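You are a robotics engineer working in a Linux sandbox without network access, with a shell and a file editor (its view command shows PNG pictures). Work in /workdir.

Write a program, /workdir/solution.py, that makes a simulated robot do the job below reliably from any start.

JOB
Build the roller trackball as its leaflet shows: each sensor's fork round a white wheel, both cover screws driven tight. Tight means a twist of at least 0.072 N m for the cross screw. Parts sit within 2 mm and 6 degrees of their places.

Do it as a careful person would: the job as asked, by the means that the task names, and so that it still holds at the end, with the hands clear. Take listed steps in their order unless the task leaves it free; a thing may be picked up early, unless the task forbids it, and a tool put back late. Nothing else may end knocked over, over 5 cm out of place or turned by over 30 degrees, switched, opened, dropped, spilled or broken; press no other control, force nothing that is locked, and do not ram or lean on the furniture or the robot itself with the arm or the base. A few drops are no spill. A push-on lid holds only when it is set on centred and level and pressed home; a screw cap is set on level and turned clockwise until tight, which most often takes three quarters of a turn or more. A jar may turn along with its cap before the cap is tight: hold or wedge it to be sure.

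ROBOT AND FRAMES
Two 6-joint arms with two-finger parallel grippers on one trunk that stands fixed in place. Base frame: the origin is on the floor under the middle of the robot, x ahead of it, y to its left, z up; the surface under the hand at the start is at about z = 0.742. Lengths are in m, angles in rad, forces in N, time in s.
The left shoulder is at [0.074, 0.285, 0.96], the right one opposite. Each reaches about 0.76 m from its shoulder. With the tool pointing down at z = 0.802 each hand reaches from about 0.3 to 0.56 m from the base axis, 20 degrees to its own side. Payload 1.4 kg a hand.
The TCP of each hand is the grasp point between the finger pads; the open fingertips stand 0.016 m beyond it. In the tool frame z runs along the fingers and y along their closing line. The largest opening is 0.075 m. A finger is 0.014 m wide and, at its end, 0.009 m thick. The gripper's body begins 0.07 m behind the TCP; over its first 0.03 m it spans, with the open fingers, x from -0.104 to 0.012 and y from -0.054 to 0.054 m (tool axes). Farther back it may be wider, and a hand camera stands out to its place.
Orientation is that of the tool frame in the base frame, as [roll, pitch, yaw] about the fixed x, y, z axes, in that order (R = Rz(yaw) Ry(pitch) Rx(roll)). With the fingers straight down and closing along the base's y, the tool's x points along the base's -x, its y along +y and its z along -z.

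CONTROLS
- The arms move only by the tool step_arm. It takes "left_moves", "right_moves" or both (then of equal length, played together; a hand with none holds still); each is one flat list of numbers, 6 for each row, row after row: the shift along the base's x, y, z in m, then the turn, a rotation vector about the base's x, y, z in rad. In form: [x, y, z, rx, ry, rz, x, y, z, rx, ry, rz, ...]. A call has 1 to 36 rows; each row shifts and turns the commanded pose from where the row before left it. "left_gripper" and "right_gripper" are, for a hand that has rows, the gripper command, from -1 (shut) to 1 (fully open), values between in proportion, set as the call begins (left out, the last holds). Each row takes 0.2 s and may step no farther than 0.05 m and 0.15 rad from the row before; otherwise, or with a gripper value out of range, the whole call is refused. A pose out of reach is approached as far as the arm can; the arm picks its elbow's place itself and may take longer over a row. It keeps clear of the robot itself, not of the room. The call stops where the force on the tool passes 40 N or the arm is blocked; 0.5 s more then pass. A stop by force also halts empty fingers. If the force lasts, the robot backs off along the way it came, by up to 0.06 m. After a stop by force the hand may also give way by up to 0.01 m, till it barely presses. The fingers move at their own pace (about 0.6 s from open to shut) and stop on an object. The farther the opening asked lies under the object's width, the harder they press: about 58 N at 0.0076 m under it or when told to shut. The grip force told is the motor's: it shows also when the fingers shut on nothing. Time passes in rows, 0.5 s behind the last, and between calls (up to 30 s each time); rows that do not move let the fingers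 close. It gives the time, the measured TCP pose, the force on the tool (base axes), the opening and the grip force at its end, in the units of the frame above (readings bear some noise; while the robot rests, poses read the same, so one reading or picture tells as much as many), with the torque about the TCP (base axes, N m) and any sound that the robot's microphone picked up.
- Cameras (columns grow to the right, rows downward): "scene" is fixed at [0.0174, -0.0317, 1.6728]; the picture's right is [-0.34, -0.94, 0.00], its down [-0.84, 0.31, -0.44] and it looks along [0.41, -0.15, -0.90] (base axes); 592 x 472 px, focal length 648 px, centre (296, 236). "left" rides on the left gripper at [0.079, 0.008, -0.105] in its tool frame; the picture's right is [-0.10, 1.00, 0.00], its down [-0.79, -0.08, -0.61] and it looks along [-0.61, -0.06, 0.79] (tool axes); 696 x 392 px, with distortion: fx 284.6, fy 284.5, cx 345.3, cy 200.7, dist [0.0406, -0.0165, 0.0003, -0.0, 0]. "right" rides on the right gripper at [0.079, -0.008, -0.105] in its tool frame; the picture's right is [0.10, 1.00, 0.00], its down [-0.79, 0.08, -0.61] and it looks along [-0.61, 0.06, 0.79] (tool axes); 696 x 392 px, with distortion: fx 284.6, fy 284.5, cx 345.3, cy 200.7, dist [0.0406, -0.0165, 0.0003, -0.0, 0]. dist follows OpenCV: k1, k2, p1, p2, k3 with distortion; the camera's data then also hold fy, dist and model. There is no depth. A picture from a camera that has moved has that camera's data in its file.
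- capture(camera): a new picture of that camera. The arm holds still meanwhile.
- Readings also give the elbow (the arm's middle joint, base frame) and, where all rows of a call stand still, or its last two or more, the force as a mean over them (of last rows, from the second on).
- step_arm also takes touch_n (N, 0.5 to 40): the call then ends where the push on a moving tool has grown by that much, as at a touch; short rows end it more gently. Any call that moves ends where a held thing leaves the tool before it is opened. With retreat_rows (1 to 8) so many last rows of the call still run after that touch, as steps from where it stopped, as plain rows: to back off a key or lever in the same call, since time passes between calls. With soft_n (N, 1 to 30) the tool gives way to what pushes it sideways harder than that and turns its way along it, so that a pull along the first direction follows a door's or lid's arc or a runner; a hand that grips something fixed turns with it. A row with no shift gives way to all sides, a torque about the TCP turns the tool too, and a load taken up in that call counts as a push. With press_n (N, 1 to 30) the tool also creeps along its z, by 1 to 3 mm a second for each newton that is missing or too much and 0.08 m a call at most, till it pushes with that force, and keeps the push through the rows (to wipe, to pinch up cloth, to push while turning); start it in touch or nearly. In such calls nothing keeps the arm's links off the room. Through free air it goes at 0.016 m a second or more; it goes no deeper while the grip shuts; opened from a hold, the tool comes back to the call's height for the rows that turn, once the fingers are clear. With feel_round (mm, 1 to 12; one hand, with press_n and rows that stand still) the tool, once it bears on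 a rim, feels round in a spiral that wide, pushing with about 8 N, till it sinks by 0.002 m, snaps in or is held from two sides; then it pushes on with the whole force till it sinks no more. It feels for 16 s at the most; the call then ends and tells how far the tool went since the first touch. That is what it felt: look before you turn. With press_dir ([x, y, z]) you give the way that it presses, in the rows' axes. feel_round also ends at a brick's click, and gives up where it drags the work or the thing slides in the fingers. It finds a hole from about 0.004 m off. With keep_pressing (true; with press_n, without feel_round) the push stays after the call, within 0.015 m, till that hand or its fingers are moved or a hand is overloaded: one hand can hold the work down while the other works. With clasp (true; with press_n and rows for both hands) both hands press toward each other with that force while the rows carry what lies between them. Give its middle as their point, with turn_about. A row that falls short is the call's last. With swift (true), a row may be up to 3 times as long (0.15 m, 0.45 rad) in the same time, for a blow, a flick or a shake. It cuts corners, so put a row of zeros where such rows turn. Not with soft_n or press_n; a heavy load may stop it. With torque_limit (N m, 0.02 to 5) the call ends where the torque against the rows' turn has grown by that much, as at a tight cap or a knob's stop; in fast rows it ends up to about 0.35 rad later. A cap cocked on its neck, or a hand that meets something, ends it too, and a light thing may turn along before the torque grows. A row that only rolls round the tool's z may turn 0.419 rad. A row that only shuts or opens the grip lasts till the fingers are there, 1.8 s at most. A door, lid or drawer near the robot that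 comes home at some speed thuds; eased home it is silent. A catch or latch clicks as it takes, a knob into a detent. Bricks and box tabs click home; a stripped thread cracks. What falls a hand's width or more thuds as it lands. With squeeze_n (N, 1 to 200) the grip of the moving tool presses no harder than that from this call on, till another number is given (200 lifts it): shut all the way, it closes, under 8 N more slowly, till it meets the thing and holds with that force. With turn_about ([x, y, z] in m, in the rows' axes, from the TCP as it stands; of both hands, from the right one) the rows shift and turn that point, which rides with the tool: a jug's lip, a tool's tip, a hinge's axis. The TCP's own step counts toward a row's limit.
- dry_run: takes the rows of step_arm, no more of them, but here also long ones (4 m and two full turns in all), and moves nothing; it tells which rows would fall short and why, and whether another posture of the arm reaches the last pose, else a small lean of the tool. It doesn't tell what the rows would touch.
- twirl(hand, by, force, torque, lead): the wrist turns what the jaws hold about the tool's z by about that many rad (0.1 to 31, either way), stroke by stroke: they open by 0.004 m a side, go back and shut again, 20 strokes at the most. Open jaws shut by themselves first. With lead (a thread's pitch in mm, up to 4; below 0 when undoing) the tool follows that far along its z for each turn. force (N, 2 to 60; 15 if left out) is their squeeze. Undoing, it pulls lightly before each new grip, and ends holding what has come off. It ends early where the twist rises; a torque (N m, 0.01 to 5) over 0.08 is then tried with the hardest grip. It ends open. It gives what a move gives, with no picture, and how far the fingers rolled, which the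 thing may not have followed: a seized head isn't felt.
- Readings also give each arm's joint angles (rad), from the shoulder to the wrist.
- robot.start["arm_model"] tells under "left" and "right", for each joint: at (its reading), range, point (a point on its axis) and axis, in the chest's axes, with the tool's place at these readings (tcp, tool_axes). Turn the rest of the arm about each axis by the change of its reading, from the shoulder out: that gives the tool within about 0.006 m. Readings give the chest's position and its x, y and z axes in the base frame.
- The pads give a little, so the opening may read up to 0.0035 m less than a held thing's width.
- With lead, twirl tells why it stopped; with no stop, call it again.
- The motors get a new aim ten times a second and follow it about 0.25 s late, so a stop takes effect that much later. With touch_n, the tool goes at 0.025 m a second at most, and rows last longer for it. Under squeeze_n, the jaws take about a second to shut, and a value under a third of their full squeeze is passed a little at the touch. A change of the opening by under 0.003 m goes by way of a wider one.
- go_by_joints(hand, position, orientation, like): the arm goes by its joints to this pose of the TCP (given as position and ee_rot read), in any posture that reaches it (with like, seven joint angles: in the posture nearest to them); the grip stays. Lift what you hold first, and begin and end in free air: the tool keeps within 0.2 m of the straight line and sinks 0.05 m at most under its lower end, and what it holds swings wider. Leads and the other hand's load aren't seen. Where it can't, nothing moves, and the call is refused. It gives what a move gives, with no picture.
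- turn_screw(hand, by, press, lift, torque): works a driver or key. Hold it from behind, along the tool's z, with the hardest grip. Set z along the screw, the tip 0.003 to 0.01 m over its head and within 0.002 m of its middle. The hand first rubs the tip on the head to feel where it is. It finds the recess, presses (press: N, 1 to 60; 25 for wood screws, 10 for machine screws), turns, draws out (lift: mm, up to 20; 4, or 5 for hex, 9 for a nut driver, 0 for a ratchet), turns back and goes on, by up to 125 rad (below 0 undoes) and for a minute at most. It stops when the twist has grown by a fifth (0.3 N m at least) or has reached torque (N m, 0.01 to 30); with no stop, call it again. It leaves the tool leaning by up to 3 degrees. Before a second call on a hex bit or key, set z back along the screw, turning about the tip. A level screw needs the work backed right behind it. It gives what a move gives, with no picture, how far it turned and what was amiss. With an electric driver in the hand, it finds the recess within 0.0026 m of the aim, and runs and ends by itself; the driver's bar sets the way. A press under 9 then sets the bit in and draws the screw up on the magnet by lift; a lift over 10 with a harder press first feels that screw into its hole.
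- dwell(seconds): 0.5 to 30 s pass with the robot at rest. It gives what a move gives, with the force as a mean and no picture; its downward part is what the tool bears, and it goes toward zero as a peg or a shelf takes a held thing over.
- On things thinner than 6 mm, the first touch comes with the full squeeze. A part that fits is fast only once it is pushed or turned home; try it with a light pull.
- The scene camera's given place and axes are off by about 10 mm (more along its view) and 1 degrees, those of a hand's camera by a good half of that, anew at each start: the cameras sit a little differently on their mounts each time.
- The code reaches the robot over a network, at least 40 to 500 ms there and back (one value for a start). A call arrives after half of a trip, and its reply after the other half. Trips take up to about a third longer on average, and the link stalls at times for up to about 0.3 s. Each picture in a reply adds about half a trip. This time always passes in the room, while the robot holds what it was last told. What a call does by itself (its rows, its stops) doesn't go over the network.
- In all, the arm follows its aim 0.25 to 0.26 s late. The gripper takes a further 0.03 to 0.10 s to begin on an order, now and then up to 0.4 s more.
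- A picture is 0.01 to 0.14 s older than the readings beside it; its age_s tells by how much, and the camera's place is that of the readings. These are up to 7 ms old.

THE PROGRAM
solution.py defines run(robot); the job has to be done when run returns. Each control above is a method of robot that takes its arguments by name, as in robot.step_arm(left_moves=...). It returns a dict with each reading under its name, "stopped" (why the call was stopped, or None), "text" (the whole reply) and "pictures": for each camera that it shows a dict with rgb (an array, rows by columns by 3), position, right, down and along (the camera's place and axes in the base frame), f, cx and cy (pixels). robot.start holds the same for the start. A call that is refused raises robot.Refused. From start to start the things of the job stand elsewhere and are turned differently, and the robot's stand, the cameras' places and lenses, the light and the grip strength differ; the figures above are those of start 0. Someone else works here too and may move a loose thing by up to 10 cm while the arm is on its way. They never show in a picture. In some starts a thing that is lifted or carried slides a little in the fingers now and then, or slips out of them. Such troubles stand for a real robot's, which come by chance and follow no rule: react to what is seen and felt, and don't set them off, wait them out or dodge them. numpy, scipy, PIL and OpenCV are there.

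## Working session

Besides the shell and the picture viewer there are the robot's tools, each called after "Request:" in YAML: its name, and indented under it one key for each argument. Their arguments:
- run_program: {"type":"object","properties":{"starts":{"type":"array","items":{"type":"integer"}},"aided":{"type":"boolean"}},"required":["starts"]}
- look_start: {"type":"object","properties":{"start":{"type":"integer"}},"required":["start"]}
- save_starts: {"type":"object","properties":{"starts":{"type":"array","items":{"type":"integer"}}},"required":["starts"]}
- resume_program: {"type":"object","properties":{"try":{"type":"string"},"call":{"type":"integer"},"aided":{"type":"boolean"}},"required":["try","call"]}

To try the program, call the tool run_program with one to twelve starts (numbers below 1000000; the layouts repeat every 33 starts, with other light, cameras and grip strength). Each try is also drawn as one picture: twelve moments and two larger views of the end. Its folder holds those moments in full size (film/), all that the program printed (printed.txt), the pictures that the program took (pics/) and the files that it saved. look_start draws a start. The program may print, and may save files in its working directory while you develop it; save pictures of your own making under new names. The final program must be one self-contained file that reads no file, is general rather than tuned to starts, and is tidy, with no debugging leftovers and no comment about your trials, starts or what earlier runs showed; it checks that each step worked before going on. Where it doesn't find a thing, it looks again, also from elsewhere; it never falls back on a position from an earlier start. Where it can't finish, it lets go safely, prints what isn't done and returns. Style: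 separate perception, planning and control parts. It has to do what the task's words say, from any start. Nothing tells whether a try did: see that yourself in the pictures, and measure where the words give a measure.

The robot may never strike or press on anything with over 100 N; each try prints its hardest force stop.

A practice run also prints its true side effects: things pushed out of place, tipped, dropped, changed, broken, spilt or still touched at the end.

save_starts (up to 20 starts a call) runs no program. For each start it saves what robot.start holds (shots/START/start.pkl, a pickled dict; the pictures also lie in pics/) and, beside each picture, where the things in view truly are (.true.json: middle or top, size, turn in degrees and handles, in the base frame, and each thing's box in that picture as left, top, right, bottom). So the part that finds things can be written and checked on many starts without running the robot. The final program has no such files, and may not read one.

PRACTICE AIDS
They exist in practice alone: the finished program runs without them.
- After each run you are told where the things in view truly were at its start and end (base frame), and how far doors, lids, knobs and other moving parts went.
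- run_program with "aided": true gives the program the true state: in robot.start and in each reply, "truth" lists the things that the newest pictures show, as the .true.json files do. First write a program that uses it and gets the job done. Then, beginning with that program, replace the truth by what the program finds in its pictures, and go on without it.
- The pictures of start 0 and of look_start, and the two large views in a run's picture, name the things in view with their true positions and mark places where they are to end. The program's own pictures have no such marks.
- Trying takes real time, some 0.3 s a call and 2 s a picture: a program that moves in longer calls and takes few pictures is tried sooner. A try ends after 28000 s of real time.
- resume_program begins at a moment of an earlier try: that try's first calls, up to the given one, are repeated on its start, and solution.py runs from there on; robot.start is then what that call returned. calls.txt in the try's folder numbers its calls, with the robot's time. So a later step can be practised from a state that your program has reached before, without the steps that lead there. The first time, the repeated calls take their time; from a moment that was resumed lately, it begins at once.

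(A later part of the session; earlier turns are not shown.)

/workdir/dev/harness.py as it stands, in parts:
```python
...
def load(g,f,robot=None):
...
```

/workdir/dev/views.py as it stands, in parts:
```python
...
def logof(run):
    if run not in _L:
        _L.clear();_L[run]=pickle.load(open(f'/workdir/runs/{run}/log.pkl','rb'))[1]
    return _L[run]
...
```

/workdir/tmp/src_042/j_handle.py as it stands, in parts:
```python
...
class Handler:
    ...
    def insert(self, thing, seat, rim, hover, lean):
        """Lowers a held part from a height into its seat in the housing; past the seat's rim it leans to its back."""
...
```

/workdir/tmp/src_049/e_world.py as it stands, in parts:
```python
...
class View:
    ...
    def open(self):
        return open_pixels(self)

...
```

```bash
cd /workdir; for r in 256:938 260:618 243:775 231:797 237:996; do s=${r%:*}; n=${r#*:}; echo "=== $s $n"; awk -v n=$n '$1+0>=n-7 && $1+0<=n+1' runs/049_start$s/calls.txt | cut -c1-170; done; grep -n "STROKE" runs/049_start256/trace.txt | head -3; cat dev/build.sh; sed -n 1,200p dev/harness.py 2>/dev/null | head -5; ls dev
```

```text
=== 256 938
931 1719.7 s step_arm
932 1721.1 s step_arm
933 1723.5 s step_arm
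934 1729.7 s step_arm
935 1729.8 s capture
936 1731.5 s step_arm
937 1733.3 s step_arm
938 1734.9 s step_arm
939 1737.1 s step_arm
=== 260 618
611 1209.3 s step_arm
612 1210.8 s step_arm
613 1213.3 s step_arm
614 1219.7 s step_arm
615 1219.8 s capture
616 1221.6 s step_arm
617 1223.5 s step_arm
618 1225.1 s step_arm
619 1227.6 s step_arm
=== 243 775
768 1766.3 s step_arm
769 1769.1 s step_arm
770 1775.7 s step_arm
771 1776.1 s capture
772 1778.2 s step_arm
773 1780.0 s step_arm
774 1782.1 s step_arm
775 1784.0 s step_arm
776 1786.6 s step_arm
=== 231 797
790 1577.0 s step_arm
791 1583.4 s step_arm
792 1583.6 s capture
793 1585.5 s step_arm
794 1587.0 s step_arm
795 1588.8 s step_arm
796 1590.2 s step_arm
797 1591.4 s step_arm
798 1593.7 s step_arm
=== 237 996
989 1703.3 s step_arm
990 1704.7 s step_arm
991 1705.9 s step_arm
992 1707.1 s step_arm
993 1708.3 s step_arm
994 1709.5 s step_arm
995 1710.6 s step_arm
996 1712.0 s step_arm
997 1714.2 s step_arm
665:  #498 STROKE False aimed [2.3 0.7 7.8] 2[-0.7 0.2 0.8] 3[-1.1 0.4 -0.2] 22[0.6 0.2 1.4] 25[ 1.7 -0.1 0.4] 26[ 2.1 -0.6 0.4] 26[ 2.5 -1.9 -0.9] 21[ 2.1 -2.8 -1.1] 25[ 1. -3.9 -1.1] -2[ 1.9 -3.5 1.2] head [ 41.  -41.   52.3] open 28.9 []
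672:  #512 STROKE False aimed [1.9 1.1 7. ] -0[-0.6 -0.1 0.4] 0[-1.2 -0.2 -0.7] 29[ 1.1 -0.9 0.9] 25[ 1.9 -0.2 0.9] 28[ 2.6 -0.9 0.6] 25[ 2.4 -1.4 -0.3] 27[ 1.8 -2.8 -0.5] 27[ 1. -3.4 -0.6] -8[ 1.8 -2.9 1.3] head [ 41.  -41.   51.8] open 28.9 []
680:  #528 STROKE False aimed [2.7 1.9 9.2] 1[-0.9 0.4 0.6] -1[-0.7 0.2 -0.4] 33[ 0.9 -0.6 0.9] 25[ 1.2 -0.5 0.9] 24[ 2.3 -0.4 0.8] 26[ 2.5 -0.6 -0.3] 29[ 2.5 -2. -0.4] 19[ 1.9 -2.4 -0.5] 22[ 1.3 -3.7 -0.7] -6[ 2. -3.9 1.7] head [ 41.  -41.   51.2] open 28.9 []
#!/bin/bash
# usage: dev/build.sh 'dict(resume=...,stop=...)'   (no argument: dev build from the start; the harness is inlined)
cd /workdir; cat src/[a-y]_*.py > solution.py
python - "${1:-dict()}" >> solution.py <<'P'
import sys
print("\n\n# ---- development only ----\nimport types as _types\n_harness = _types.ModuleType('harness')")
print("exec(%r, _harness.__dict__)" % open('/workdir/dev/harness.py').read())
print("def run(robot):\n    _harness.run(globals(), robot, **%s)" % sys.argv[1])
P
python -m py_compile solution.py && python -m pyflakes solution.py 2>/dev/null | grep -v "import" | head
"""Dev wrapper: logs replies and fits, checkpoints each step, resumes from a checkpoint."""
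import sys,pickle,time,traceback,io,numpy as np,os,cv2
def dump(g,obj,f):
    shapes={id(v):k for k,v in g.items() if isinstance(v,g['Shape'])}
    class P(pickle.Pickler):
__pycache__
build.sh
cal_f.py
cal_h.py
cal_r.py
cal_s.py
data.py
ed.py
ex.py
fric.py
harness.py
kin.py
kinerr.py
layout.py
lib.py
mock.py
models.py
showfit.py
trailer.py
views.py
```

```bash
cd /workdir; for r in 256:938 260:618 243:775 231:797 237:996; do s=${r%:*}; n=${r#*:}; echo "=== $s $n"; grep -E "^ *#[0-9]+ " runs/049_start$s/trace.txt | awk -v n=$n '{k=substr($1,2)+0; if (k>=n-32 && k<=n+6) print}' | grep -E "STROKE|TROUBLE|rouble|stopped" | cut -c1-260; done; cat tmp/t113.py; python - <<'P'
import pickle
l=pickle.load(open('/workdir/runs/049_start256/log.pkl','rb'))
print(type(l),len(l)); e=l[937]; print(type(e), e if not isinstance(e,(tuple,list)) else [type(x) for x in e])
P
```

```text
=== 256 938
  #912 STROKE False aimed [1.9 2.3 7.2] 2[-0.7 0.4 2.3] -4[-1.3 0.6 -0. ] 8[-0.2 1.3 0.8] 17[0. 1.3 0.9] 19[0.9 1.2 0.6] 15[1.3 1.1 0.8] 17[1.6 0.8 0.9] 15[1.9 0.5 0.7] 19[ 1.9 -0.2 -0.3] 18[ 2. -0.9 -0.2] 10[ 1.5 -1. -0.2] 17[ 1.3 -1.6 -0.4] 13[ 0.9 -1.9 -0.4
  #932 STROKE False aimed [2.2 2.6 8.6] -1[-1.  0.8 0.5] 3[-1.4 0.7 -0.2] 18[-0.2 0.8 0.5] 17[0.1 1.4 0.6] 19[1. 1.1 0.9] 23[1.5 0.6 0.8] 15[1.8 1.2 0.5] 16[2.1 0.9 0.4] 16[ 2. 0. -0.] 17[ 1.9 -0.4 -0.3] 18[ 2.1 -1. -0.2] 20[ 1.6 -1.2 -0.3] 17[ 1.6 -1.9 -0.2] 
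#938 step_arm: stopped in row 3 (right hand): the force on the tool passed its limit at 40 N (the readings are from after the stop); the commanded pose is now the measured one {'time': 1734.9, "right joints allow a turn about the tool's z of": [3.665, -0.524],
=== 260 618
  #592 STROKE False aimed [1.8 1.7 7.7] -2[-0.  0.2 2.5] -4[-1.4 0.4 -0.2] 16[-0.5 1.  0.7] 19[-0.  0.9 0.4] 21[0.8 0.9 0.4] 23[1.4 0.7 0.3] 19[2.1 0.1 0.3] 25[ 2.4 -0.1 0.3] 20[ 2.6 -0.4 0. ] 26[ 3. -1.3 -0.1] 23[ 2.9 -1.8 -0.1] 23[ 3.4 -2.4 -0.4] 23[ 3.1 -2.
  #612 STROKE False aimed [0.8 2.  6.9] -1[-1.7 0.9 1.5] -3[-2.1 0.6 -0.1] 17[-0.8 1.  0.4] 17[-0.3 1.2 0.5] 17[0.5 1.3 0.4] 22[0.7 1.2 0.3] 23[1.7 0.8 0.2] 20[2.4 0.1 0.2] 27[ 2.5 -0.4 -0.2] 22[ 2.5 -1. -0.3] 24[ 2.8 -1.7 -0.3] 24[ 3.2 -2.5 -0.4] 23[ 2.7 -2.7
#618 step_arm: stopped in row 3 (right hand): the force on the tool passed its limit at 40 N (the readings are from after the stop); the commanded pose is now the measured one {'time': 1225.1, "right joints allow a turn about the tool's z of": [3.665, -0.349],
=== 243 775
  #755 STROKE False aimed [1.3 1.6 6. ] 1[-1.3 -0.1 1.1] -2[-0.9 -0.9 0.6] 23[ 0.2 -0.3 1. ] 24[ 0.7 -0.3 0.9] 20[0.7 0.2 0.7] 21[ 1.4 -0.4 0.5] 16[ 1.2 -0.9 0.3] 15[ 0.7 -2.  0.5] -5[ 1.3 -1.6 0.8] head [-41.   41.   51.6] open 28.8 []
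  #768 STROKE False aimed [2.8 2.  9.8] -2[-1.2 -0.9 0.5] -5[-1.5 -1.2 -0. ] 25[-0.3 -1.  0.5] 20[-0.1 -0.4 0.4] 23[ 0.5 -0.1 0.1] 20[ 0.5 -0.2 -0.2] 13[ 0.8 -0.1 -0.2] 17[ 0.6 -1.3 -0.2] -10[ 1.2 -0.5 0.6] head [-41.   41.   51.3] open 28.9 []
#775 step_arm: stopped in row 3 (right hand): the force on the tool passed its limit at 40 N (the readings are from after the stop); the commanded pose is now the measured one {'time': 1784.0, "right joints allow a turn about the tool's z of": [3.665, -0.524],
=== 231 797
  #789 STROKE False aimed [2.7 1.5 6.8] 1[-0.6 -0.2 1.4] 2[-1.1 -0.7 0.8] 22[ 0. -0.7 1.6] 26[ 0.8 -1.4 1.6] 22[ 1.3 -1.3 1.6] 26[ 1.5 -1.8 1.5] 22[ 1.4 -1.8 1.5] 20[ 0.9 -1.9 1.4] 23[ 1. -3.  0.7] 24[ 0.5 -3.3 0.7] 22[-0.2 -3.  0.6] 21[-0.6 -3.3 0.8] 23[-1.4 
#797 step_arm: stopped in row 3 (right hand): the force on the tool passed its limit at 40 N (the readings are from after the stop); the commanded pose is now the measured one {'time': 1591.4, "right joints allow a turn about the tool's z of": [3.665, -0.524],
=== 237 996
  #967 STROKE False aimed [-0.1  0.7  8. ] -4[-1.  0.3 5.1] -3[-1.  0.4 4.4] 9[-0.2 -0.4 5.8] 14[ 0.1 -0.9 6. ] 13[-0.2 -0.4 6. ] 14[-0.2 -0.3 6. ] 12[-0. -0.  5.9] 13[ 0.1 -0.1 6.1] 14[-0.5 -0.7 4.5] 19[-0.7 -0.7 4.6] 18[-0.6 -0.7 4.6] 13[-0.5 -0.8 4.4] 19[-0
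#996 step_arm: stopped in row 3 (right hand): the force on the tool passed its limit at 40 N (the readings are from after the stop); the commanded pose is now the measured one {'time': 1712.0, "right joints allow a turn about the tool's z of": [1.92, -2.269], 
import sys;sys.path.insert(0,'/workdir/dev')
from views import *
np.set_printoptions(precision=3,suppress=True,linewidth=200)
run,name,lo,hi=sys.argv[1],sys.argv[2],int(sys.argv[3]),int(sys.argv[4]);L=logof(run);c0,f=[x for x in cks(run) if x[0]<=lo][-1];job=loadjob(run,f)
h=job.world.hands[name];T=job.arms[name].command
for c,n,k,r in L:
    if c<=c0 or c>hi or n!='step_arm' or name+'_moves' not in k: continue
    Q=[]
    for row in np.array(k[name+'_moves']).reshape(-1,6): T=moved_by(T,row);Q.append(h.chain.solve(T))
    h.note(r);Q=np.array(Q)
    if c>=lo: print(c,len(Q),'read',h.read,'cmd-read',((Q[-1]-h.read)*1e3).round().astype(int),'maxJ4 %.3f minJ3 %.3f'%(Q[:,3].max(),Q[:,2].min()),[x for x in r if not x.startswith(('left_','right_','chest')) and x not in('text','pictures','stopped','time')])
<class 'tuple'> 2Traceback (most recent call last):
  File "<stdin>", line 3, in <module>
IndexError: tuple index out of range
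```

```bash
cd /workdir; cat dev/harness.py
```

```text
"""Dev wrapper: logs replies and fits, checkpoints each step, resumes from a checkpoint."""
import sys,pickle,time,traceback,io,numpy as np,os,cv2
def dump(g,obj,f):
    shapes={id(v):k for k,v in g.items() if isinstance(v,g['Shape'])}
    class P(pickle.Pickler):
        def persistent_id(s,o):
            if isinstance(o,g['Shape']) and id(o) in shapes: return 'g:'+shapes[id(o)]
            if isinstance(o,type) and g.get(o.__name__) is o and o.__module__==g['Shape'].__module__: return 'g:'+o.__name__
            if isinstance(o,Tap): return 'robot'
            if isinstance(o,(g['View'],g['Picture'])): return 'none'
    P(f,protocol=4).dump(obj)
def load(g,f,robot=None):
    class U(pickle.Unpickler):
        def persistent_load(s,k): return robot if k=='robot' else None if k=='none' else g[k[2:]]
    job=U(f).load()
    if hasattr(job,'survey'):
        st=pickle.load(open('/workdir/shots/0/start.pkl','rb'))
        for n,h in job.world.hands.items(): h.first_picture=g['Picture'](st['pictures'][n])
    if hasattr(job,'survey') and not hasattr(job,'surveys'):   # a checkpoint from before run 038
        job.surveys=1;S=job.survey;C=g['CHART']
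        S.wall=C.places((0,np.median(S.bare[slice(*C.cells([(0.3,0),(0.5,0)])[0])].argmax(1))))[1]
        if 'driver' in job.things: job.things['screwdriver']=job.things.pop('driver');job.things['screwdriver'].name='screwdriver'
        for t in job.things.values():
            t.lost=getattr(t,'lost',False)
            if t.carrier is job.things.get('housing'): t.seat=t.frame
    if hasattr(job,'survey'):
        for t in [*job.things.values()]:
            if t.grip is not None and not hasattr(t.grip,'short'): t.grip.play=t.grip.short=0
        if getattr(job,'driver_grip',None) is not None: job.driver_grip.play=job.driver_grip.short=0
    if hasattr(job,'survey'):
        for h in job.world.hands.values(): h.anchored=h.anchored or job.surveys>0
    if hasattr(job,'survey') and not hasattr(job.survey,'margins'): job.survey.margins=np.ones(job.survey.bare.shape)
    if hasattr(job,'survey'): job.robot=robot;job.planner.barred=getattr(job.planner,'barred',[])
    return job
class Tap:
    def __init__(s,robot,calls=0): s.robot=robot;s.start=robot.start;s.Refused=robot.Refused;s.calls=calls;s.log=[];s.pics=0;s.t=0;s.t0=time.time();s.limit=6000
    def __getattr__(s,n):
        def f(**k):
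            if time.time()-s.t0>s.limit: raise RuntimeError('dev time limit')
            r=getattr(s.robot,n)(**k);s.calls+=1;s.t=r.get('time',s.t)
            kept=r
            if n=='capture':
                s.pics+=1;os.makedirs('cap',exist_ok=True);kept=dict(r,pictures={})
                for cam,p in r['pictures'].items():
                    f=os.path.abspath(f'cap/{s.calls}.png');cv2.imwrite(f,p['rgb'][...,::-1]);kept['pictures'][cam]=dict(p,rgb=f'cap/{s.calls}.png')
            s.log.append((s.calls,n,k,kept))
            if n=='dry_run':
                if 'fall short' in r['text']: say(f"  #{s.calls} DRY "+r['text'][:r['text'].find('row')]+r['text'][r['text'].find('('):][:70])
            elif any('out of reach' in x for x in r): say(f"#{s.calls} SHORT",[r[x] for x in r if 'out of reach' in x])
            elif n not in('capture','step_arm') or r.get('stopped'): say(f"#{s.calls} {n}: {r.get('stopped')} "+str({a:b for a,b in r.items() if not a.startswith(('left_','right_','chest')) and a not in('text','pictures','stopped','truth')})[:500])
            return r
        return f
OUT=[]
def say(*a): OUT.append(' '.join(map(str,a)));open('trace.txt','a').write(OUT[-1]+'\n')
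def watch(g,tap,fits):
    np.set_printoptions(precision=1,suppress=True,linewidth=200);MM=1e-3;DEG=np.pi/180
    def six(v): return '['+' '.join(f'{x:.1f}' for x in v/np.array([MM]*3+[DEG]*3))+']'
    g['six']=six;g['say']=say
    shown=[]
    def pr(*a):
        say(f'!! #{tap.calls}',*a);shown.append(1);len(shown)<7 and print(f'#{tap.calls}',' '.join(map(str,a))[:130])
        if sys.exc_info()[0]: say('   in '+' > '.join(f.name for f in traceback.extract_tb(sys.exc_info()[2])[1:] if f.name not in('f','<lambda>')))
    g['print']=pr
    W=g['World'];A=g['Arm'];H=g['Handler']
    def wrap(C,n,after,before=None):
        o=getattr(C,n);o=getattr(o,'orig',o)
        def f(*a,**k):
            b=before(*a,**k) if before else None
            try: r=o(*a,**k)
            except Exception:
                if n in('check_held','check_seats'): after(None,b,*a,**k)
                raise
            after(r,b,*a,**k);return r
        f.orig=o;setattr(C,n,f)
    last={};recent=[]
    def m(r,b,s,view,thing,spread,start=None,reach=3):
        recent.append(r);back=g['inverse'](view.camera());last.update(fit=r,guess=back@thing.where(),bodies=s.bodies(view,thing),up=back[:3,2],spread=spread)
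    wrap(W,'match',m)
    def note(kind):
        def f(r,b,s,view,thing,*a,**k):
            F=last['fit'];c=getattr(view,'call',0)
            say(f"  #{c} {kind} {thing.name} {'ok' if r else 'FAIL'} {F.share:.2f} n{F.count:.0f} {six(g['step_of'](g['inverse'](last['guess'])@F.frame))}")
            keep(view,thing,F.frame)
        return f
    def keep(view,thing,frame):
            fits.append(dict(call=getattr(view,'call',0),name=thing.name,shape=thing.shape,frame=frame,guess=last['guess'],spread=last['spread'],up=last['up'],bodies=[(x if x.materials[0]!='finger' else ('jaws',float(np.abs(x.pieces[0][0][:,1]).min()*2+.1)),y) for x,y in last['bodies']],gain=view.hand.gain,hand=view.hand.name))
    def side(r,b,s,view,thing):
        d=g['step_of'](g['inverse'](b[1])@g['inverse'](s.things['housing'].where())@thing.where())
        say(f"  #{view.call} SIDE {thing.name} {'ok' if r else 'FAIL'} in tool {six(g['step_of'](b[2]@thing.frame@g['inverse'](b[0])@g['inverse'](b[2])))} vs housing {six(d)}")
    wrap(W,'cross_check',side,lambda s,view,thing:(thing.frame,g['inverse'](s.things['housing'].where())@thing.where(),g['spot'](0,0,-11)))
    def seats(r,b,s,arms,parts):
        n=2*len(arms)*len(parts);say('  seats '+' '.join(p.name for p in parts)+': '+' | '.join(f'{x.share:.2f} n{x.count:.0f}' for x in recent[-n:]))
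    wrap(H,'check_seats',seats)
    wrap(W,'observe',note('obs'));wrap(W,'inspect',note('ins'))
    def held(r,b,s,view,thing,*a,**k):
        d=g['step_of'](b[1]@thing.frame@g['inverse'](b[0])@g['inverse'](b[1]));say(f"  #{view.call} held {thing.name} "+' | '.join(f'{x.share:.2f} n{x.count:.0f}' for x in (recent[-2:] if thing.shape is not g['SCREW'] else [max(recent[-15:],key=lambda f:f.count)]))+(f' -> {six(d)}' if np.abs(d).max()>1e-9 else ''));keep(view,thing,g['inverse'](view.camera())@thing.where())
    wrap(H,'check_held',held,lambda s,view,thing,*a,**k:(thing.frame,g['spot'](0,0,-11)))
    wrap(A,'view',lambda r,b,s:setattr(r,'call',tap.calls))
    def fo(r,b,s,path,push=0.,opening=None):
        e=g['gap_between'](s.chain.tool_at(path[-1]),s.hand.where());say(f"  #{tap.calls} {s.name[0]} move{len(path)}{' push' if push else ''} err {six(e)} at {s.hand.where()[:3,3]/MM}")
    wrap(A,'follow',fo)
    wrap(A,'set_jaws',lambda r,b,s,o,**k:say(f"  #{tap.calls} jaws {o} -> {s.hand.opening/MM:.1f} {tap.log[-1][3].get(s.name+'_finger_force')}N"))
    def rel(s,arm,thing,carrier): 
        if carrier is not None: say(f"  release {thing.name} at {six(g['step_of'](g['inverse'](carrier.where())@thing.where()))}")
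    wrap(H,'release',lambda *a,**k:0,rel)
    wrap(H,'take',lambda *a,**k:0,lambda s,hand,thing,grip,*a,**k:say(f"  take {thing.name} {hand.name} tool z {(thing.where()@grip.frame)[:3,2].round(2).tolist()} x {(thing.where()@grip.frame)[:3,0].round(2).tolist()}"))
    S=g['Screwing']
    def st(r,b,s):
        L=[x for x in tap.log if x[0]>b[0]];T=[t for t in L[-1][3].get('truth',[]) if 'screw' in t['name'] and 'driver' not in t['name']]
        say(f"  #{tap.calls} STROKE {r} aimed {b[1]/MM} "+' '.join(sent[b[2]:])+f" head {s.screw.frame[:3,3]/MM} open {s.arm.hand.opening/MM:.1f} "+str([(t['centre'][2],t['yaw']) for t in T]))
        cur.clear()
    sent=[];cur=[]
    wrap(S,'stroke',st,lambda s:(cur.append(s),(tap.calls,s.offset(),len(sent)))[1])
    wrap(A,'send',lambda r,b,s,c,**k:sent.append(f"{(c[-1][5]-s.hand.read[5])*1e3:.0f}"+str(cur[0].offset()/MM).replace('  ',' ')) if cur else 0)
    wrap(g['Survey'],'identify',lambda r,b,s,views,thing,place,*a:say(f'  #{views[-1].call} identify {place/MM} {thing.name} x{len(views)} '+' | '.join(f'{m:.2f} {"L" if l else "-"} e{f.share:.2f} '+six(g['step_of'](views[-1].camera()@f.frame)) for m,l,f in r[:2])))
def dropper(g,tap,drops):
    """Practice only: lets go of the first thing of a kind part-way through a carry."""
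    todo=[drops[k] for k in drops if os.getcwd().endswith('start%d'%k)];A=g['Arm'];o=A.follow
    def follow(s,path,push=0.,opening=None):
        t=s.held()
        if todo and t and todo[0][0] in s.name+':'+t.name+'.' and len(path)>10 and sys._getframe(1).f_code.co_name=='travel':
            o(s,path[:int(len(path)*todo.pop()[1])]);s.set_jaws(t.grip.opening+0.01);s.set_jaws(0)
            raise g['Trouble']('PRACTICE DROP of '+t.name+' at '+str((t.where()[:3,3]*1e3).round()))
        return o(s,path,push,opening)
    follow.orig=getattr(o,'orig',o);A.follow=follow
def run(g,robot,resume=None,stop=99,extra=None,skip=(),drops={}):
    t0=time.time();fits=[];first=0;i=-1;name=''
    if resume:
        calls=int(os.path.basename(resume).split('_')[2][:-4]);first=int(os.path.basename(resume).split('_')[1])
        tap=Tap(robot,calls);job=load(g,open(resume,'rb'),tap);job.survey.views=[]
    else: tap=Tap(robot);job=g['Job'](tap)
    watch(g,tap,fits);dropper(g,tap,drops)
    try:
        for i,(name,step) in enumerate(job.steps()):
            if i<first or i in skip: continue
            with open(f'ck_{i}_{tap.calls}.pkl','wb') as f: dump(g,job,f)
            if i>=stop: break
            say(f'== {i} {name} (call {tap.calls}, t {tap.t:.0f}, real {time.time()-t0:.0f})')
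            if not job.attempt(name,step):
                with open('stuck.pkl','wb') as f: dump(g,job,f)
                job.give_up();raise RuntimeError('gave up')
        else:
            with open(f'ck_{max(i+1,first)}_{tap.calls}.pkl','wb') as f: dump(g,job,f)
        if extra: exec(open(extra).read(),dict(g,job=job,tap=tap))
        print(f'reached the end: {tap.calls} calls, {tap.pics} pictures, t {tap.t:.0f}, real {time.time()-t0:.0f}')
    except Exception as e:
        say(traceback.format_exc());print('FAILED in',i,name,repr(e)[:200],'call',tap.calls)
    finally:
        with open('end.pkl','wb') as f: dump(g,job,f)
        with open('fits.pkl','wb') as f: dump(g,fits,f)
        pickle.dump(([{k:v for k,v in tap.start.items()}],tap.log),open('log.pkl','wb'))
```

```bash
cd /workdir; cat > tmp/t120.py <<'P'
import sys;sys.path.insert(0,'/workdir/dev')
from views import *
np.set_printoptions(precision=1,suppress=True,linewidth=200)
run,name,lo,hi=sys.argv[1],sys.argv[2],int(sys.argv[3]),int(sys.argv[4]);L=logof(run)
for c,n,k,r in L:
    if lo<=c<=hi and n!='capture' and name+'_position' in r:
        m=np.array(k.get(name+'_moves',[0]*6)).reshape(-1,6)
        print(c,n[:4],len(m),'sum',m.sum(0)[:3]*1e3,'rot %.2f'%np.linalg.norm(m.sum(0)[3:]),'pos',np.array(r[name+'_position'])*1e3,'F',np.array(r[name+'_force']),'M',np.round(r[name+'_moment'],2).tolist(),(r['stopped'] or '')[:16])
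P
for r in 256:938 260:618 243:775 231:797 237:996; do s=${r%:*}; n=${r#*:}; echo "=== $s $n"; python tmp/t120.py 049_start$s right $((n-7)) $((n+1)); done
```

```text
=== 256 938
931 step 3 sum [ 1.   0.  -0.2] rot 0.26 pos [314.3 -68.8 940.1] F [-1.6 -1.1  5.7] M [-0.04, 0.01, 0.06] 
932 step 4 sum [ 0.2  2.  16. ] rot 0.05 pos [314.1 -68.9 941.6] F [1.  0.3 0.2] M [0.01, 0.02, 0.01] 
933 step 9 sum [0.1 0.1 7.3] rot 0.02 pos [314.5 -68.3 950. ] F [ 1.1  1.7 -0.4] M [0.0, 0.03, 0.01] 
934 step 28 sum [-3.8 -0.4  2.2] rot 3.14 pos [310.7 -68.6 950.2] F [ 0.3 -0.1 -2. ] M [-0.03, -0.02, -0.03] 
936 step 4 sum [-1.   1.5  0.2] rot 0.00 pos [309.6 -67.  950.3] F [-0.6 -0.9 -1.1] M [-0.02, 0.0, -0.01] 
937 step 6 sum [ -0.8  -0.3 -16.7] rot 0.05 pos [308.9 -67.2 943.4] F [-1.5 -0.8  1.3] M [0.02, -0.02, 0.0] 
938 step 3 sum [ -4.4  -3.3 -10.7] rot 0.03 pos [308.9 -66.6 941.2] F [ 0.  -0.3  1. ] M [0.03, 0.01, -0.01] stopped in row 3
939 step 8 sum [-0.2  0.6 53.5] rot 0.01 pos [309.6 -65.4 990.3] F [ 0.6  0.1 -0.3] M [0.01, 0.0, -0.03] 
=== 260 618
611 step 3 sum [0.6 0.9 0. ] rot 0.26 pos [304.6  18.4 943.3] F [-1.3 -2.2  4.5] M [-0.02, -0.01, 0.03] 
612 step 4 sum [ 2.   2.6 21.3] rot 0.06 pos [304.9  18.3 944.2] F [-0.8  0.3  0.3] M [0.0, -0.02, -0.02] 
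613 step 9 sum [0.5 0.1 6.8] rot 0.02 pos [305.9  18.1 951.1] F [ 0.5  1.5 -0.6] M [-0.03, -0.03, 0.0] 
614 step 28 sum [ 4.7 -1.6  0.7] rot 3.12 pos [310.4  17.7 951.5] F [-0.8 -0.1 -1.7] M [0.01, -0.01, 0.0] 
616 step 4 sum [-3.7  2.9  0.3] rot 0.01 pos [306.4  19.8 951.5] F [-0.5  0.5 -0.5] M [0.0, 0.02, 0.01] 
617 step 6 sum [ -0.3  -0.6 -18.2] rot 0.05 pos [306.3  19.5 946.4] F [-1.7 -2.1  1. ] M [-0.02, 0.01, -0.01] 
618 step 3 sum [ -3.2  -3.6 -14.7] rot 0.04 pos [305.3  20.7 944.1] F [0.5 0.9 0.5] M [0.04, 0.03, 0.06] stopped in row 3
619 step 9 sum [-42.4 -55.9  51.2] rot 0.01 pos [262.7 -36.6 990.6] F [ 0.1  0.8 -1.8] M [0.0, 0.0, 0.0] 
=== 243 775
768 step 4 sum [ 2.6  4.1 15.3] rot 0.06 pos [ 327.7 -102.6  941.4] F [ 0.  -0.5  1. ] M [-0.06, 0.01, 0.01] 
769 step 9 sum [0.6 0.8 6.8] rot 0.03 pos [ 328.2 -102.4  948.3] F [0.8 1.1 0.2] M [0.02, 0.02, 0.03] 
770 step 28 sum [ 2.  -8.8  0.6] rot 3.17 pos [ 329.8 -111.1  948. ] F [-0.6 -0.1 -0.1] M [0.01, 0.04, -0.04] 
772 step 4 sum [-1.2 -0.9 -0.4] rot 0.04 pos [ 328.6 -111.7  948.1] F [ 0.5  0.1 -0.7] M [-0.01, 0.01, 0.02] 
773 step 4 sum [-0.3  0.   0.1] rot 0.00 pos [ 328.1 -111.9  948.1] F [ 0.3  0.3 -0.9] M [-0.01, 0.03, 0.02] 
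774 step 6 sum [ -0.9  -0.6 -14.5] rot 0.05 pos [ 327.6 -111.5  941.3] F [-0.9  1.1 -0.8] M [0.0, 0.01, 0.02] 
775 step 3 sum [ -5.1  -2.4 -13. ] rot 0.05 pos [ 328.5 -111.4  938.6] F [-0.3  0.9  2.6] M [0.07, 0.04, 0.02] stopped in row 3
776 step 8 sum [ 0.6  0.7 52.5] rot 0.01 pos [ 328.2 -111.3  988.3] F [ 0.5  0.  -0.7] M [0.0, 0.03, 0.01] 
=== 231 797
790 step 9 sum [0.4 0.8 6.8] rot 0.02 pos [ 314.2 -175.7  951.3] F [ 0.6  0.3 -1.3] M [0.0, 0.04, 0.02] 
791 step 28 sum [-2.2  1.2  1. ] rot 3.16 pos [ 312.4 -176.   952. ] F [ 0.9  0.5 -0.9] M [-0.02, -0.01, 0.0] 
793 step 4 sum [0.8 2.7 0.7] rot 0.01 pos [ 313.6 -171.6  952.1] F [ 0.   0.  -0.9] M [0.01, 0.01, 0.0] 
794 step 4 sum [-0.1 -0.1 -0.1] rot 0.02 pos [ 312.9 -172.   952.1] F [ 1.1  0.2 -0.9] M [-0.04, 0.0, -0.03] 
795 step 6 sum [ -0.9  -0.2 -14.4] rot 0.06 pos [ 312.4 -172.   944.3] F [-2.2 -0.5  1.1] M [-0.02, 0.0, 0.02] 
796 step 3 sum [-5.4 -2.  -9.5] rot 0.03 pos [ 312.  -171.7  943.2] F [-1.3 -0.1  5.9] M [-0.04, -0.06, -0.01] 
797 step 3 sum [-1.4 -3.2  4.7] rot 0.27 pos [ 312.9 -171.8  943.6] F [-0.1  0.5  2.1] M [0.01, 0.05, -0.06] stopped in row 3
798 step 8 sum [ 0.4  0.3 53. ] rot 0.01 pos [ 312.3 -171.8  992.8] F [ 0.2 -0.2 -0.2] M [0.0, 0.01, -0.02] 
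=== 237 996
989 step 3 sum [ -5.7  -3.3 -15. ] rot 0.05 pos [ 404.8 -100.5  940.2] F [-0.9 -0.2  7.3] M [0.06, 0.09, 0.01] 
990 step 4 sum [-0.7 -2.7 17. ] rot 0.29 pos [ 401.8 -102.2  941.7] F [2.1 0.2 5.7] M [0.04, 0.11, 0.07] 
991 step 3 sum [-3.7 -0.7 -0.3] rot 0.26 pos [ 398.5 -102.9  942. ] F [1.7 1.1 6.2] M [0.07, 0.1, 0.07] 
992 step 3 sum [-3.6  0.1 -0.2] rot 0.26 pos [ 395.4 -102.6  941.8] F [1.5 1.5 6.3] M [0.07, 0.05, 0.05] 
993 step 3 sum [-3.3  1.  -0.2] rot 0.26 pos [ 392.1 -101.1  941.8] F [1.8 0.8 6. ] M [0.03, 0.01, 0.03] 
994 step 3 sum [-2.7  1.9 -0.1] rot 0.26 pos [389.6 -99.5 941.7] F [1.9 1.8 5.9] M [0.06, 0.01, 0.08] 
995 step 3 sum [-2.   2.5 -0.1] rot 0.26 pos [387.8 -97.3 941.7] F [1.2 1.3 6.2] M [0.04, -0.01, 0.04] 
996 step 3 sum [ -3.7   1.4 -12.3] rot 0.27 pos [386.8 -91.9 937.7] F [0.4 0.5 2.7] M [0.0, -0.02, -0.06] stopped in row 3
997 step 8 sum [ 1.5  0.3 54.5] rot 0.01 pos [383.6 -94.1 984.7] F [-2.2 -1.2 -1.8] M [0.03, -0.01, -0.01] 
```

```bash
cd /workdir; for d in runs/04[3-9]_*; do n=$(grep -c "^#.*passed its limit" $d/trace.txt 2>/dev/null); s=$(grep -c STROKE $d/trace.txt 2>/dev/null); [ "$n" != "0" ] && echo "$d $n strokes $s"; done; for b in 046 047 048 049; do echo $b $(cat runs/${b}_*/trace.txt | grep -c STROKE); done; ls runs/049_start256; cat runs/049_start256/printed.txt | tail -8; diff -r tmp/src_048 src | head -150
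```

```text
runs/049_start231 1 strokes 26
runs/049_start237 1 strokes 64
runs/049_start243 1 strokes 30
runs/049_start256 1 strokes 26
runs/049_start260 1 strokes 26
046 263
047 81
048 239
049 334
calls.txt
cap
ck_0_0.pkl
ck_10_990.pkl
ck_11_992.pkl
ck_1_42.pkl
ck_2_61.pkl
ck_3_126.pkl
ck_4_160.pkl
ck_5_304.pkl
ck_6_339.pkl
ck_7_370.pkl
ck_8_443.pkl
ck_9_964.pkl
end.pkl
film
film.png
fits.pkl
log.pkl
pics
printed.txt
solution.py
trace.txt
#165 fit the sensors: the sensor 2 is not where it was expected
#938 drive the screws tight: stopped in row 3 (right hand): the force on the tool passed its limit at 40 N (the readings are from after
reached the end: 992 calls, 166 pictures, t 1832, real 4019
diff -r tmp/src_048/e_world.py src/e_world.py
260c260
<         if near.share < 0.4 and near.count > 100:
---
>         if near.share < 0.4 and thing.shape in LARGE:
263c263
<             if far.count > 1.5 * near.count and self.observe(view, thing, far.frame, least=0.4):
---
>             if far.count > max(1.5 * near.count, 250) and self.observe(view, thing, far.frame, least=0.4):
diff -r tmp/src_048/h_plan.py src/h_plan.py
66a67,73
>     def over_table(self, place):
>         """For a thing at a place: this grip, or if it has play, one that is raised a little to keep the fingers off the table."""
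>         lift = TABLE + 1.2 * MM - apply(place @ self.frame, finger_skin(round(self.opening / MM)))[:, 2].min()
>         if not (self.play and 0.5 * MM < lift < 7 * MM):
>             return self
>         return Grip(inverse(place) @ shift(z=lift) @ place @ self.frame, self.width, self.opening, self.cost + lift / (3 * MM), self.play)
> 
174c181
<             + np.where(stand > 0.006, (np.maximum(0.033 - stand, 0) / 0.014) ** 2, np.inf)
---
>             + np.where(stand > 0.006, (np.maximum(0.033 - stand, 0) / 0.014) ** 2 + (np.maximum(0.015 - stand, 0) / 0.003) ** 2, np.inf)
196c203
<         return (max(6 * MM - room, 0) / (2 * MM)) ** 2 if room > (-3 if thing.carrier is hand else 0.5) * MM else np.inf
---
>         return (max(6 * MM - room, 0) / (2 * MM)) ** 2 if room > (-3 if thing.carrier is hand else -1 if grip.play else 0.5) * MM else np.inf
203c210
<         grips = [grip for grip in grips_of(thing.shape) if not (exact and grip.play)]
---
>         grips = [grip.over_table(thing.where()) for grip in grips_of(thing.shape) if not (exact and grip.play)]
diff -r tmp/src_048/i_arm.py src/i_arm.py
80a81,82
>         # To keep clear of itself, the robot may shift the commanded pose without a word.
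>         self.adrift |= not push and np.linalg.norm(gap_between(*self.chain.tool_at(np.array([at, self.hand.read])))[:3]) > 6.5 * MM
157c159,161
<         """Makes the commanded pose known again; the hand has to be in free air."""
---
>         """Makes the commanded pose known again if it is in doubt; the hand has to be in free air."""
>         if not self.adrift:
>             return
diff -r tmp/src_048/j_handle.py src/j_handle.py
49a50
>         arm.resync()
66,67c67
<         if arm.adrift:
<             arm.resync()
---
>         arm.resync()
321a322
>             arm.resync()
```

```bash
cd /workdir; for r in 256:938 260:618 243:775 231:797; do s=${r%:*}; n=${r#*:}; echo "=== $s $n"; grep -E "^ *(!! )?#[0-9]+ " runs/049_start$s/trace.txt | sed 's/^!! //' | awk -v n=$n '{k=substr($1,2)+0; if (k>=n-3 && k<=n+40) print}' | grep -E "held|STROKE|SIDE|jaws" | cut -c1-330; done; python - <<'P'
import sys;sys.path.insert(0,'/workdir/dev')
from views import *
for s,n in ((256,938),(231,797)):
    for c,nm,k,r in logof('049_start%d'%s):
        if c==n: print(r['text'][:1500]);print(k)
P
```

```text
=== 256 938
  #935 held screwdriver 0.61 n151 | 0.61 n152
  #941 jaws None -> 28.6 55.1N
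  #946 held screwdriver 0.56 n139 | 0.58 n143 -> [0.6 0.1 0.3 0.0 -0.0 0.1]
  #947 SIDE screwdriver ok in tool [0.3 -0.0 -0.7 -0.0 0.1 -0.1] vs housing [-0.8 0.7 0.0 -0.1 0.0 0.2]
  #949 held screwdriver 0.56 n139 | 0.56 n138
  #950 SIDE screwdriver ok in tool [0.1 -0.0 -0.1 -0.0 0.1 -0.1] vs housing [0.1 0.2 -0.1 -0.1 -0.0 0.0]
  #963 STROKE True aimed [1.8 1.6 6.7] -1[-0.3 0.2 2.2] -1[-0.6 -0.3 0.2] 25[ 0.1 -0.1 1. ] 26[ 0.5 -0.3 1. ] 38[ 0.6 -0.3 0.9] 37[ 0.8 -0.4 1.1] 46[ 0.9 -0.4 1. ] -4[0.8 0.6 1.4] head [-41.   41.   47.3] open 28.6 []
  #967 held screwdriver 0.66 n155 | 0.68 n160
  #977 jaws 0 -> 25.4 54.9N
  #978 jaws 0.052000000000000005 -> 51.5 0.0N
=== 260 618
  #615 held screwdriver 0.57 n143 | 0.58 n144
  #621 jaws None -> 28.4 60.1N
  #626 held screwdriver 0.51 n127 | 0.53 n131 -> [0.3 0.0 -0.2 -0.2 0.2 0.0]
  #627 SIDE screwdriver ok in tool [-0.0 -0.0 0.1 -0.0 0.1 -0.0] vs housing [0.3 -0.1 -0.1 -0.0 -0.0 0.0]
  #629 held screwdriver 0.61 n150 | 0.61 n150
  #630 SIDE screwdriver ok in tool [0.1 -0.0 -0.1 -0.0 0.0 -0.1] vs housing [0.0 0.1 -0.1 -0.1 -0.0 0.0]
  #641 STROKE True aimed [0.1 0.9 4.2] 3[-0.7 -0.1 1.3] -0[-0.7 -0.6 -0.8] 22[ 0.4 -0.7 0.1] 31[ 0.5 -0.7 0.2] 39[ 0.7 -0.6 0.1] 42[ 1.1 -0.5 0.1] -1[0.6 0.4 0.8] head [-41.   41.   47.1] open 28.4 []
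  #644 jaws None -> 28.4 60.4N
  #649 held screwdriver 0.65 n160 | 0.67 n165 -> [0.2 0.0 -0.0 -0.0 -0.2 0.0]
  #650 SIDE screwdriver ok in tool [0.1 0.0 -0.3 0.1 -0.2 0.0] vs housing [-0.3 -0.0 -0.1 0.0 0.0 -0.1]
  #652 held screwdriver 0.61 n151 | 0.62 n152
  #653 SIDE screwdriver ok in tool [0.2 -0.0 -0.2 0.0 -0.1 0.0] vs housing [-0.2 0.2 0.0 0.0 -0.0 -0.2]
=== 243 775
  #778 jaws None -> 28.9 52.2N
  #783 held screwdriver 0.52 n134 | 0.52 n135 -> [-0.3 -0.0 0.1 -0.2 -0.1 0.0]
  #784 SIDE screwdriver ok in tool [2.0 -0.2 -3.0 -0.1 -0.8 0.1] vs housing [-2.8 2.1 0.0 0.1 -0.1 -0.8]
  #786 held screwdriver 0.62 n155 | 0.63 n161
  #787 SIDE screwdriver ok in tool [0.1 -0.0 0.0 -0.0 -0.1 0.1] vs housing [0.1 -0.0 -0.0 0.1 -0.0 -0.2]
  #800 STROKE False aimed [1.7 1.8 7. ] -1[0.1 0.3 2.8] 1[-0.3 0.2 2.4] 23[ 0.4 -0.6 3.1] 21[ 1. -1.2 3. ] 25[ 1. -1.2 2.8] 23[ 0.1 -1.6 2.5] 27[-0.3 -1.8 2.3] 22[-1.1 -1.6 2.5] -5[-1. -0.9 3.7] head [-41.  41.  51.] open 28.8 []
  #803 held screwdriver 0.66 n166 | 0.66 n171 -> [-0.6 -0.0 0.5 0.1 -1.0 -0.0]
  #809 held screwdriver 0.57 n143 | 0.57 n147 -> [-0.4 0.0 0.1 0.0 -0.4 0.0]
  #810 SIDE screwdriver ok in tool [0.8 -0.1 -1.1 -0.0 -0.4 0.1] vs housing [-0.6 0.8 -0.2 0.1 -0.1 -0.5]
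  #812 held screwdriver 0.61 n154 | 0.62 n155
  #813 SIDE screwdriver ok in tool [-0.1 -0.0 0.2 0.0 -0.1 0.0] vs housing [0.3 -0.3 -0.0 0.0 -0.0 -0.1]
=== 231 797
  #800 jaws None -> 28.7 57.5N
  #805 held screwdriver 0.59 n152 | 0.64 n161 -> [0.1 0.0 -0.2 0.1 0.2 0.0]
  #806 SIDE screwdriver ok in tool [-0.0 -0.0 0.1 -0.0 -0.1 0.1] vs housing [0.0 -0.2 -0.0 0.1 -0.1 -0.1]
  #808 held screwdriver 0.68 n173 | 0.72 n182
  #809 SIDE screwdriver ok in tool [-0.0 0.0 0.1 -0.0 -0.1 -0.0] vs housing [0.1 -0.2 0.0 -0.0 -0.1 -0.0]
  #827 STROKE False aimed [3.1 1.3 7.4] -3[-1.2 -0.1 0.1] -4[-1.6 0. -0.5] 18[-0.5 -0.8 0.1] 22[ 0.3 -0.9 0.1] 24[ 0.4 -1.1 0.1] 22[ 0.5 -1.2 0.1] 21[ 0.8 -1.5 0.3] 23[ 0.7 -1.8 0.2] 25[ 0.3 -2.1 -0.7] 25[-0.3 -2.4 -0.7] 20[-0.4 -3. -0.6] 26[-1.3 -3. -0.6] 23[-1.5 -3.1 -0.6] 23[-2. -3.5 -0.7] -7[-1.7 -3.1 0.8] head [-41.   41.  
  #830 held screwdriver 0.67 n171 | 0.67 n169
time: 1734.9
left_position: [0.2573, 0.4277, 0.9732]
left_ee_rot: [3.133, 0.072, -2.787]
left_force: [-1.0, 0.0, 0.0]
left_moment: [-0.01, 0.02, 0.03]
left_width: 0.0745
left_finger_force: 0.0
left_joint angles: [-0.545, -0.044, 0.0, 1.885, 1.229, 1.566, -0.19]
left_elbow: [0.0675, 0.3024, 1.2227]
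right_position: [0.3089, -0.0666, 0.9412]
right_ee_rot: [-3.14, 0.337, -0.902]
right_force: [0.0, -0.3, 1.0]
right_moment: [0.03, 0.01, -0.01]
right_width: 0.0286
right_finger_force: 54.6
right_joint angles: [0.714, 0.26, 0.0, 1.662, 1.199, 1.234, -1.522]
right_elbow: [0.1254, -0.2437, 1.215]
right joints allow a turn about the tool's z of: [3.665, -0.524]
chest position: [-0.0001, 0.0, 0.9601]
chest axes: [[1.0, 0.0, 0.0], [0.0, 1.0, 0.0], [0.0, 0.0, 1.0]]
stops so far: 1, the hardest at 40 N
stopped in row 3 (right hand): the force on the tool passed its limit at 40 N (the readings are from after the stop); the commanded pose is now the measured one
{'right_moves': [-0.0023, -0.0015, -0.0038, -0.0081, 0.0079, 0.0021, -0.0021, -0.0018, -0.0069, -0.0138, 0.0162, 0.0005, 0.0, 0.0, 0.0, -0.0, 0.0, 0.0]}
time: 1591.4
left_position: [0.2636, 0.431, 0.9792]
left_ee_rot: [3.117, 0.088, -2.765]
left_force: [0.1, -0.3, 0.1]
left_moment: [0.0, -0.01, 0.02]
left_width: 0.0749
left_finger_force: 0.1
left_joint angles: [-0.536, -0.033, 0.0, 1.85, 1.236, 1.581, -0.159]
left_elbow: [0.0701, 0.3067, 1.2249]
right_position: [0.3129, -0.1718, 0.9436]
right_ee_rot: [-3.105, 0.305, -1.255]
right_force: [-0.1, 0.5, 2.1]
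right_moment: [0.01, 0.05, -0.06]
right_width: 0.0287
right_finger_force: 57.9
right_joint angles: [0.445, 0.003, 0.0, 1.946, 1.114, 1.272, -1.426]
right_elbow: [0.0773, -0.2938, 1.2228]
right joints allow a turn about the tool's z of: [3.665, -0.524]
chest position: [0.0, 0.0001, 0.9601]
chest axes: [[1.0, 0.0, 0.0], [0.0, 1.0, 0.0], [0.0, 0.0, 1.0]]
stops so far: 1, the hardest at 40 N
stopped in row 3 (right hand): the force on the tool passed its limit at 40 N (the readings are from after the stop); the commanded pose is now the measured one
{'right_moves': [-0.001, -0.0032, 0.0047, -0.0036, -0.0236, -0.1437, -0.0004, -0.0, -0.0, 0.0003, 0.0064, -0.1296, -0.0, -0.0, -0.0, -0.0, 0.0, -0.0]}
```

```bash
cd /workdir; grep -l "^#.*passed its limit" runs/0[0-4]*/trace.txt | tr '\n' ' '; echo; grep -n "STROKE" runs/049_start237/trace.txt | sed -E 's/^[0-9]+: +//' | awk '{ $1=$1; print}' | sed -E 's/aimed (\[[^]]*\]) ([-0-9]+\[[^]]*\]) ([-0-9]+\[[^]]*\]) ([-0-9]+\[[^]]*\]).* ([-0-9]+\[[^]]*\]) ([-0-9]+\[[^]]*\]) head/\3 \4 .. \5 head/' | cut -c1-150 | head -30
```

```text
runs/040_start10/trace.txt runs/049_start231/trace.txt runs/049_start237/trace.txt runs/049_start243/trace.txt runs/049_start256/trace.txt runs/049_start260/trace.txt 
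#460 STROKE False 2[-1.2 0.5 -0.6] 21[ 0.7 -0.2 0.8] .. 27[-0.3 -3.1 -1.6] head [ 41. -41. 52.] open 28.9 []
#486 STROKE False -1[ 0.1 -1.4 -1.4] 24[ 0.8 -2.2 -0.1] .. 29[-0.9 -2.1 -1.8] head [ 41. -41. 50.9] open 28.9 []
#500 STROKE False -1[ 0.3 -2.1 -0.9] 23[ 0.9 -2.2 0.7] .. 25[-0.7 -2.5 -1.2] head [ 41. -41. 50.1] open 28.9 []
#531 STROKE False 1[-0.3 1.1 1.4] 19[0.7 0.6 2.8] .. 25[-0.7 -4.1 1.3] head [ 41. -41. 49.2] open 28.8 []
#552 STROKE False -5[-0.8 0.1 2.1] 17[ 0.2 -0.6 3.3] .. 21[-0.4 -2.4 2. ] head [ 41. -41. 48.6] open 28.8 []
#571 STROKE False -4[ 0. -1.1 2. ] 22[ 1. -1.6 3.5] .. 21[-0.9 -2.9 1.9] head [ 41. -41. 47.9] open 28.8 []
#589 STROKE False -2[0.7 1.7 2.4] 21[2.5 0. 3.8] .. 25[-1.5 -5.1 2.1] head [ 41. -41. 47.4] open 28.8 []
#609 STROKE False -3[-1.4 0.1 2.6] 22[-0. -0.3 4.1] .. 18[ 0.4 -2.7 2.2] head [ 41. -41. 46.9] open 28.8 []
#641 STROKE False -6[0.4 0.2 2.3] 16[ 1.4 -0.5 3.7] .. 18[-1. -3.8 1.9] head [ 41. -41. 46.2] open 28.8 []
#660 STROKE False -6[-0.3 0.4 2.5] 18[0.4 0. 3.6] .. 21[-0.5 -3.4 2.1] head [ 41. -41. 45.7] open 28.8 []
#691 STROKE False -3[-1.4 1. 3.5] 13[-0.6 1.2 4.9] .. 25[ 0.6 -3.2 2.1] head [ 41. -41. 45.1] open 26.6 []
#700 STROKE False aimed [4. 3.4 6.3] -3[3.2 3. 3.6] -2[2.9 3.3 2.6] -4[3.6 3.4 4.6] head [ 41. -41. 45.1] open 26.6 []
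#727 STROKE False aimed [4.1 1.4 7.6] -5[3.8 1.5 6.5] -5[3.5 1.8 5.7] -3[4.2 1.7 7.4] head [ 41. -41. 45.1] open 26.6 []
#745 STROKE False -4[1.9 2.2 5.8] 14[3.8 0.5 7.2] .. 21[-0.1 -6.2 5.4] head [ 41. -41. 45.1] open 26.6 []
#765 STROKE False -6[-0.5 0.2 3.3] 12[ 1. -1.2 4.5] .. 11[-0.3 -3.9 2.3] head [ 41. -41. 45.1] open 26.6 []
#797 STROKE False -4[0.9 1.9 4.3] 11[2.6 0.5 6. ] .. 45[ 0.1 -2.8 2.2] head [ 41. -41. 45.1] open 26.6 []
#817 STROKE False -2[0. 1.8 4.2] 8[1.8 1.2 5.7] .. 13[ 1.3 -0.9 4. ] head [ 41. -41. 45.5] open 26.6 []
#838 STROKE False -3[ 1.2 -0.2 4.1] 18[ 2.4 -1. 5.5] .. 22[ 1.7 -1.5 4.1] head [ 41. -41. 46.] open 26.6 []
#873 STROKE False -4[0.7 1.8 3.6] 14[2.2 1.2 5.3] .. 18[ 3.4 -1. 3.9] head [ 41. -41. 46.3] open 25.3 []
#888 STROKE False -4[-0.9 0.1 1.7] 14[ 0.1 -0.9 2.9] .. 44[ 1. -1.5 2.1] head [ 41. -41. 45.8] open 25.3 []
#903 STROKE False -4[ 1. -1.2 3.7] 9[ 1.7 -1.1 5.5] .. 44[-0.2 -2.9 2.5] head [ 41. -41. 45.4] open 25.3 []
#927 STROKE False -4[2.9 1.6 0.5] 13[3.9 1. 2.1] .. 20[ 4.5 -0.6 0.4] head [ 41. -41. 45.4] open 25.3 []
#947 STROKE False aimed [3.2 1.9 2.9] -3[3.8 1.6 1.3] -4[3.1 1.9 0.7] -5[4. 2.3 2.4] head [ 41. -41. 45.4] open 25.3 []
#967 STROKE False -3[-1. 0.4 4.4] 9[-0.2 -0.4 5.8] .. 18[-1. -1.8 4.4] head [ 41. -41. 46.] open 25.3 []
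#1027 STROKE False -0[-0.2 0.5 0.9] 24[ 0.2 -0.6 2.3] .. 24[-1.1 3.9 -2.7] head [ 41. -41. 45.1] open 24.8 []
#1047 STROKE False 0[-2.5 1.7 -2.5] 22[-1.6 0.5 -1.1] .. 28[-1.3 5. -2. ] head [ 41. -41. 45.1] open 24.8 []
#1066 STROKE False -1[-1.6 1.7 -2.1] 20[-1.4 0.9 -0.7] .. 28[-0.2 4.5 -2. ] head [ 41. -41. 45.1] open 24.8 []
#1086 STROKE False -1[-1.2 2.1 -2.3] 18[-0.4 0.7 -0.9] .. 24[ 0.7 5.6 -1.9] head [ 41. -41. 45.1] open 24.8 []
#1105 STROKE False -1[-1.4 1.2 -2.2] 22[-0.9 -0. -0.8] .. 24[ 0.2 4.5 -1.9] head [ 41. -41. 45.1] open 24.8 []
#1125 STROKE False -5[-1.9 0.7 -2.5] 19[-1.5 -0.3 -1. ] .. 21[-1.3 5.9 -1.9] head [ 41. -41. 45.1] open 25.0 []
```

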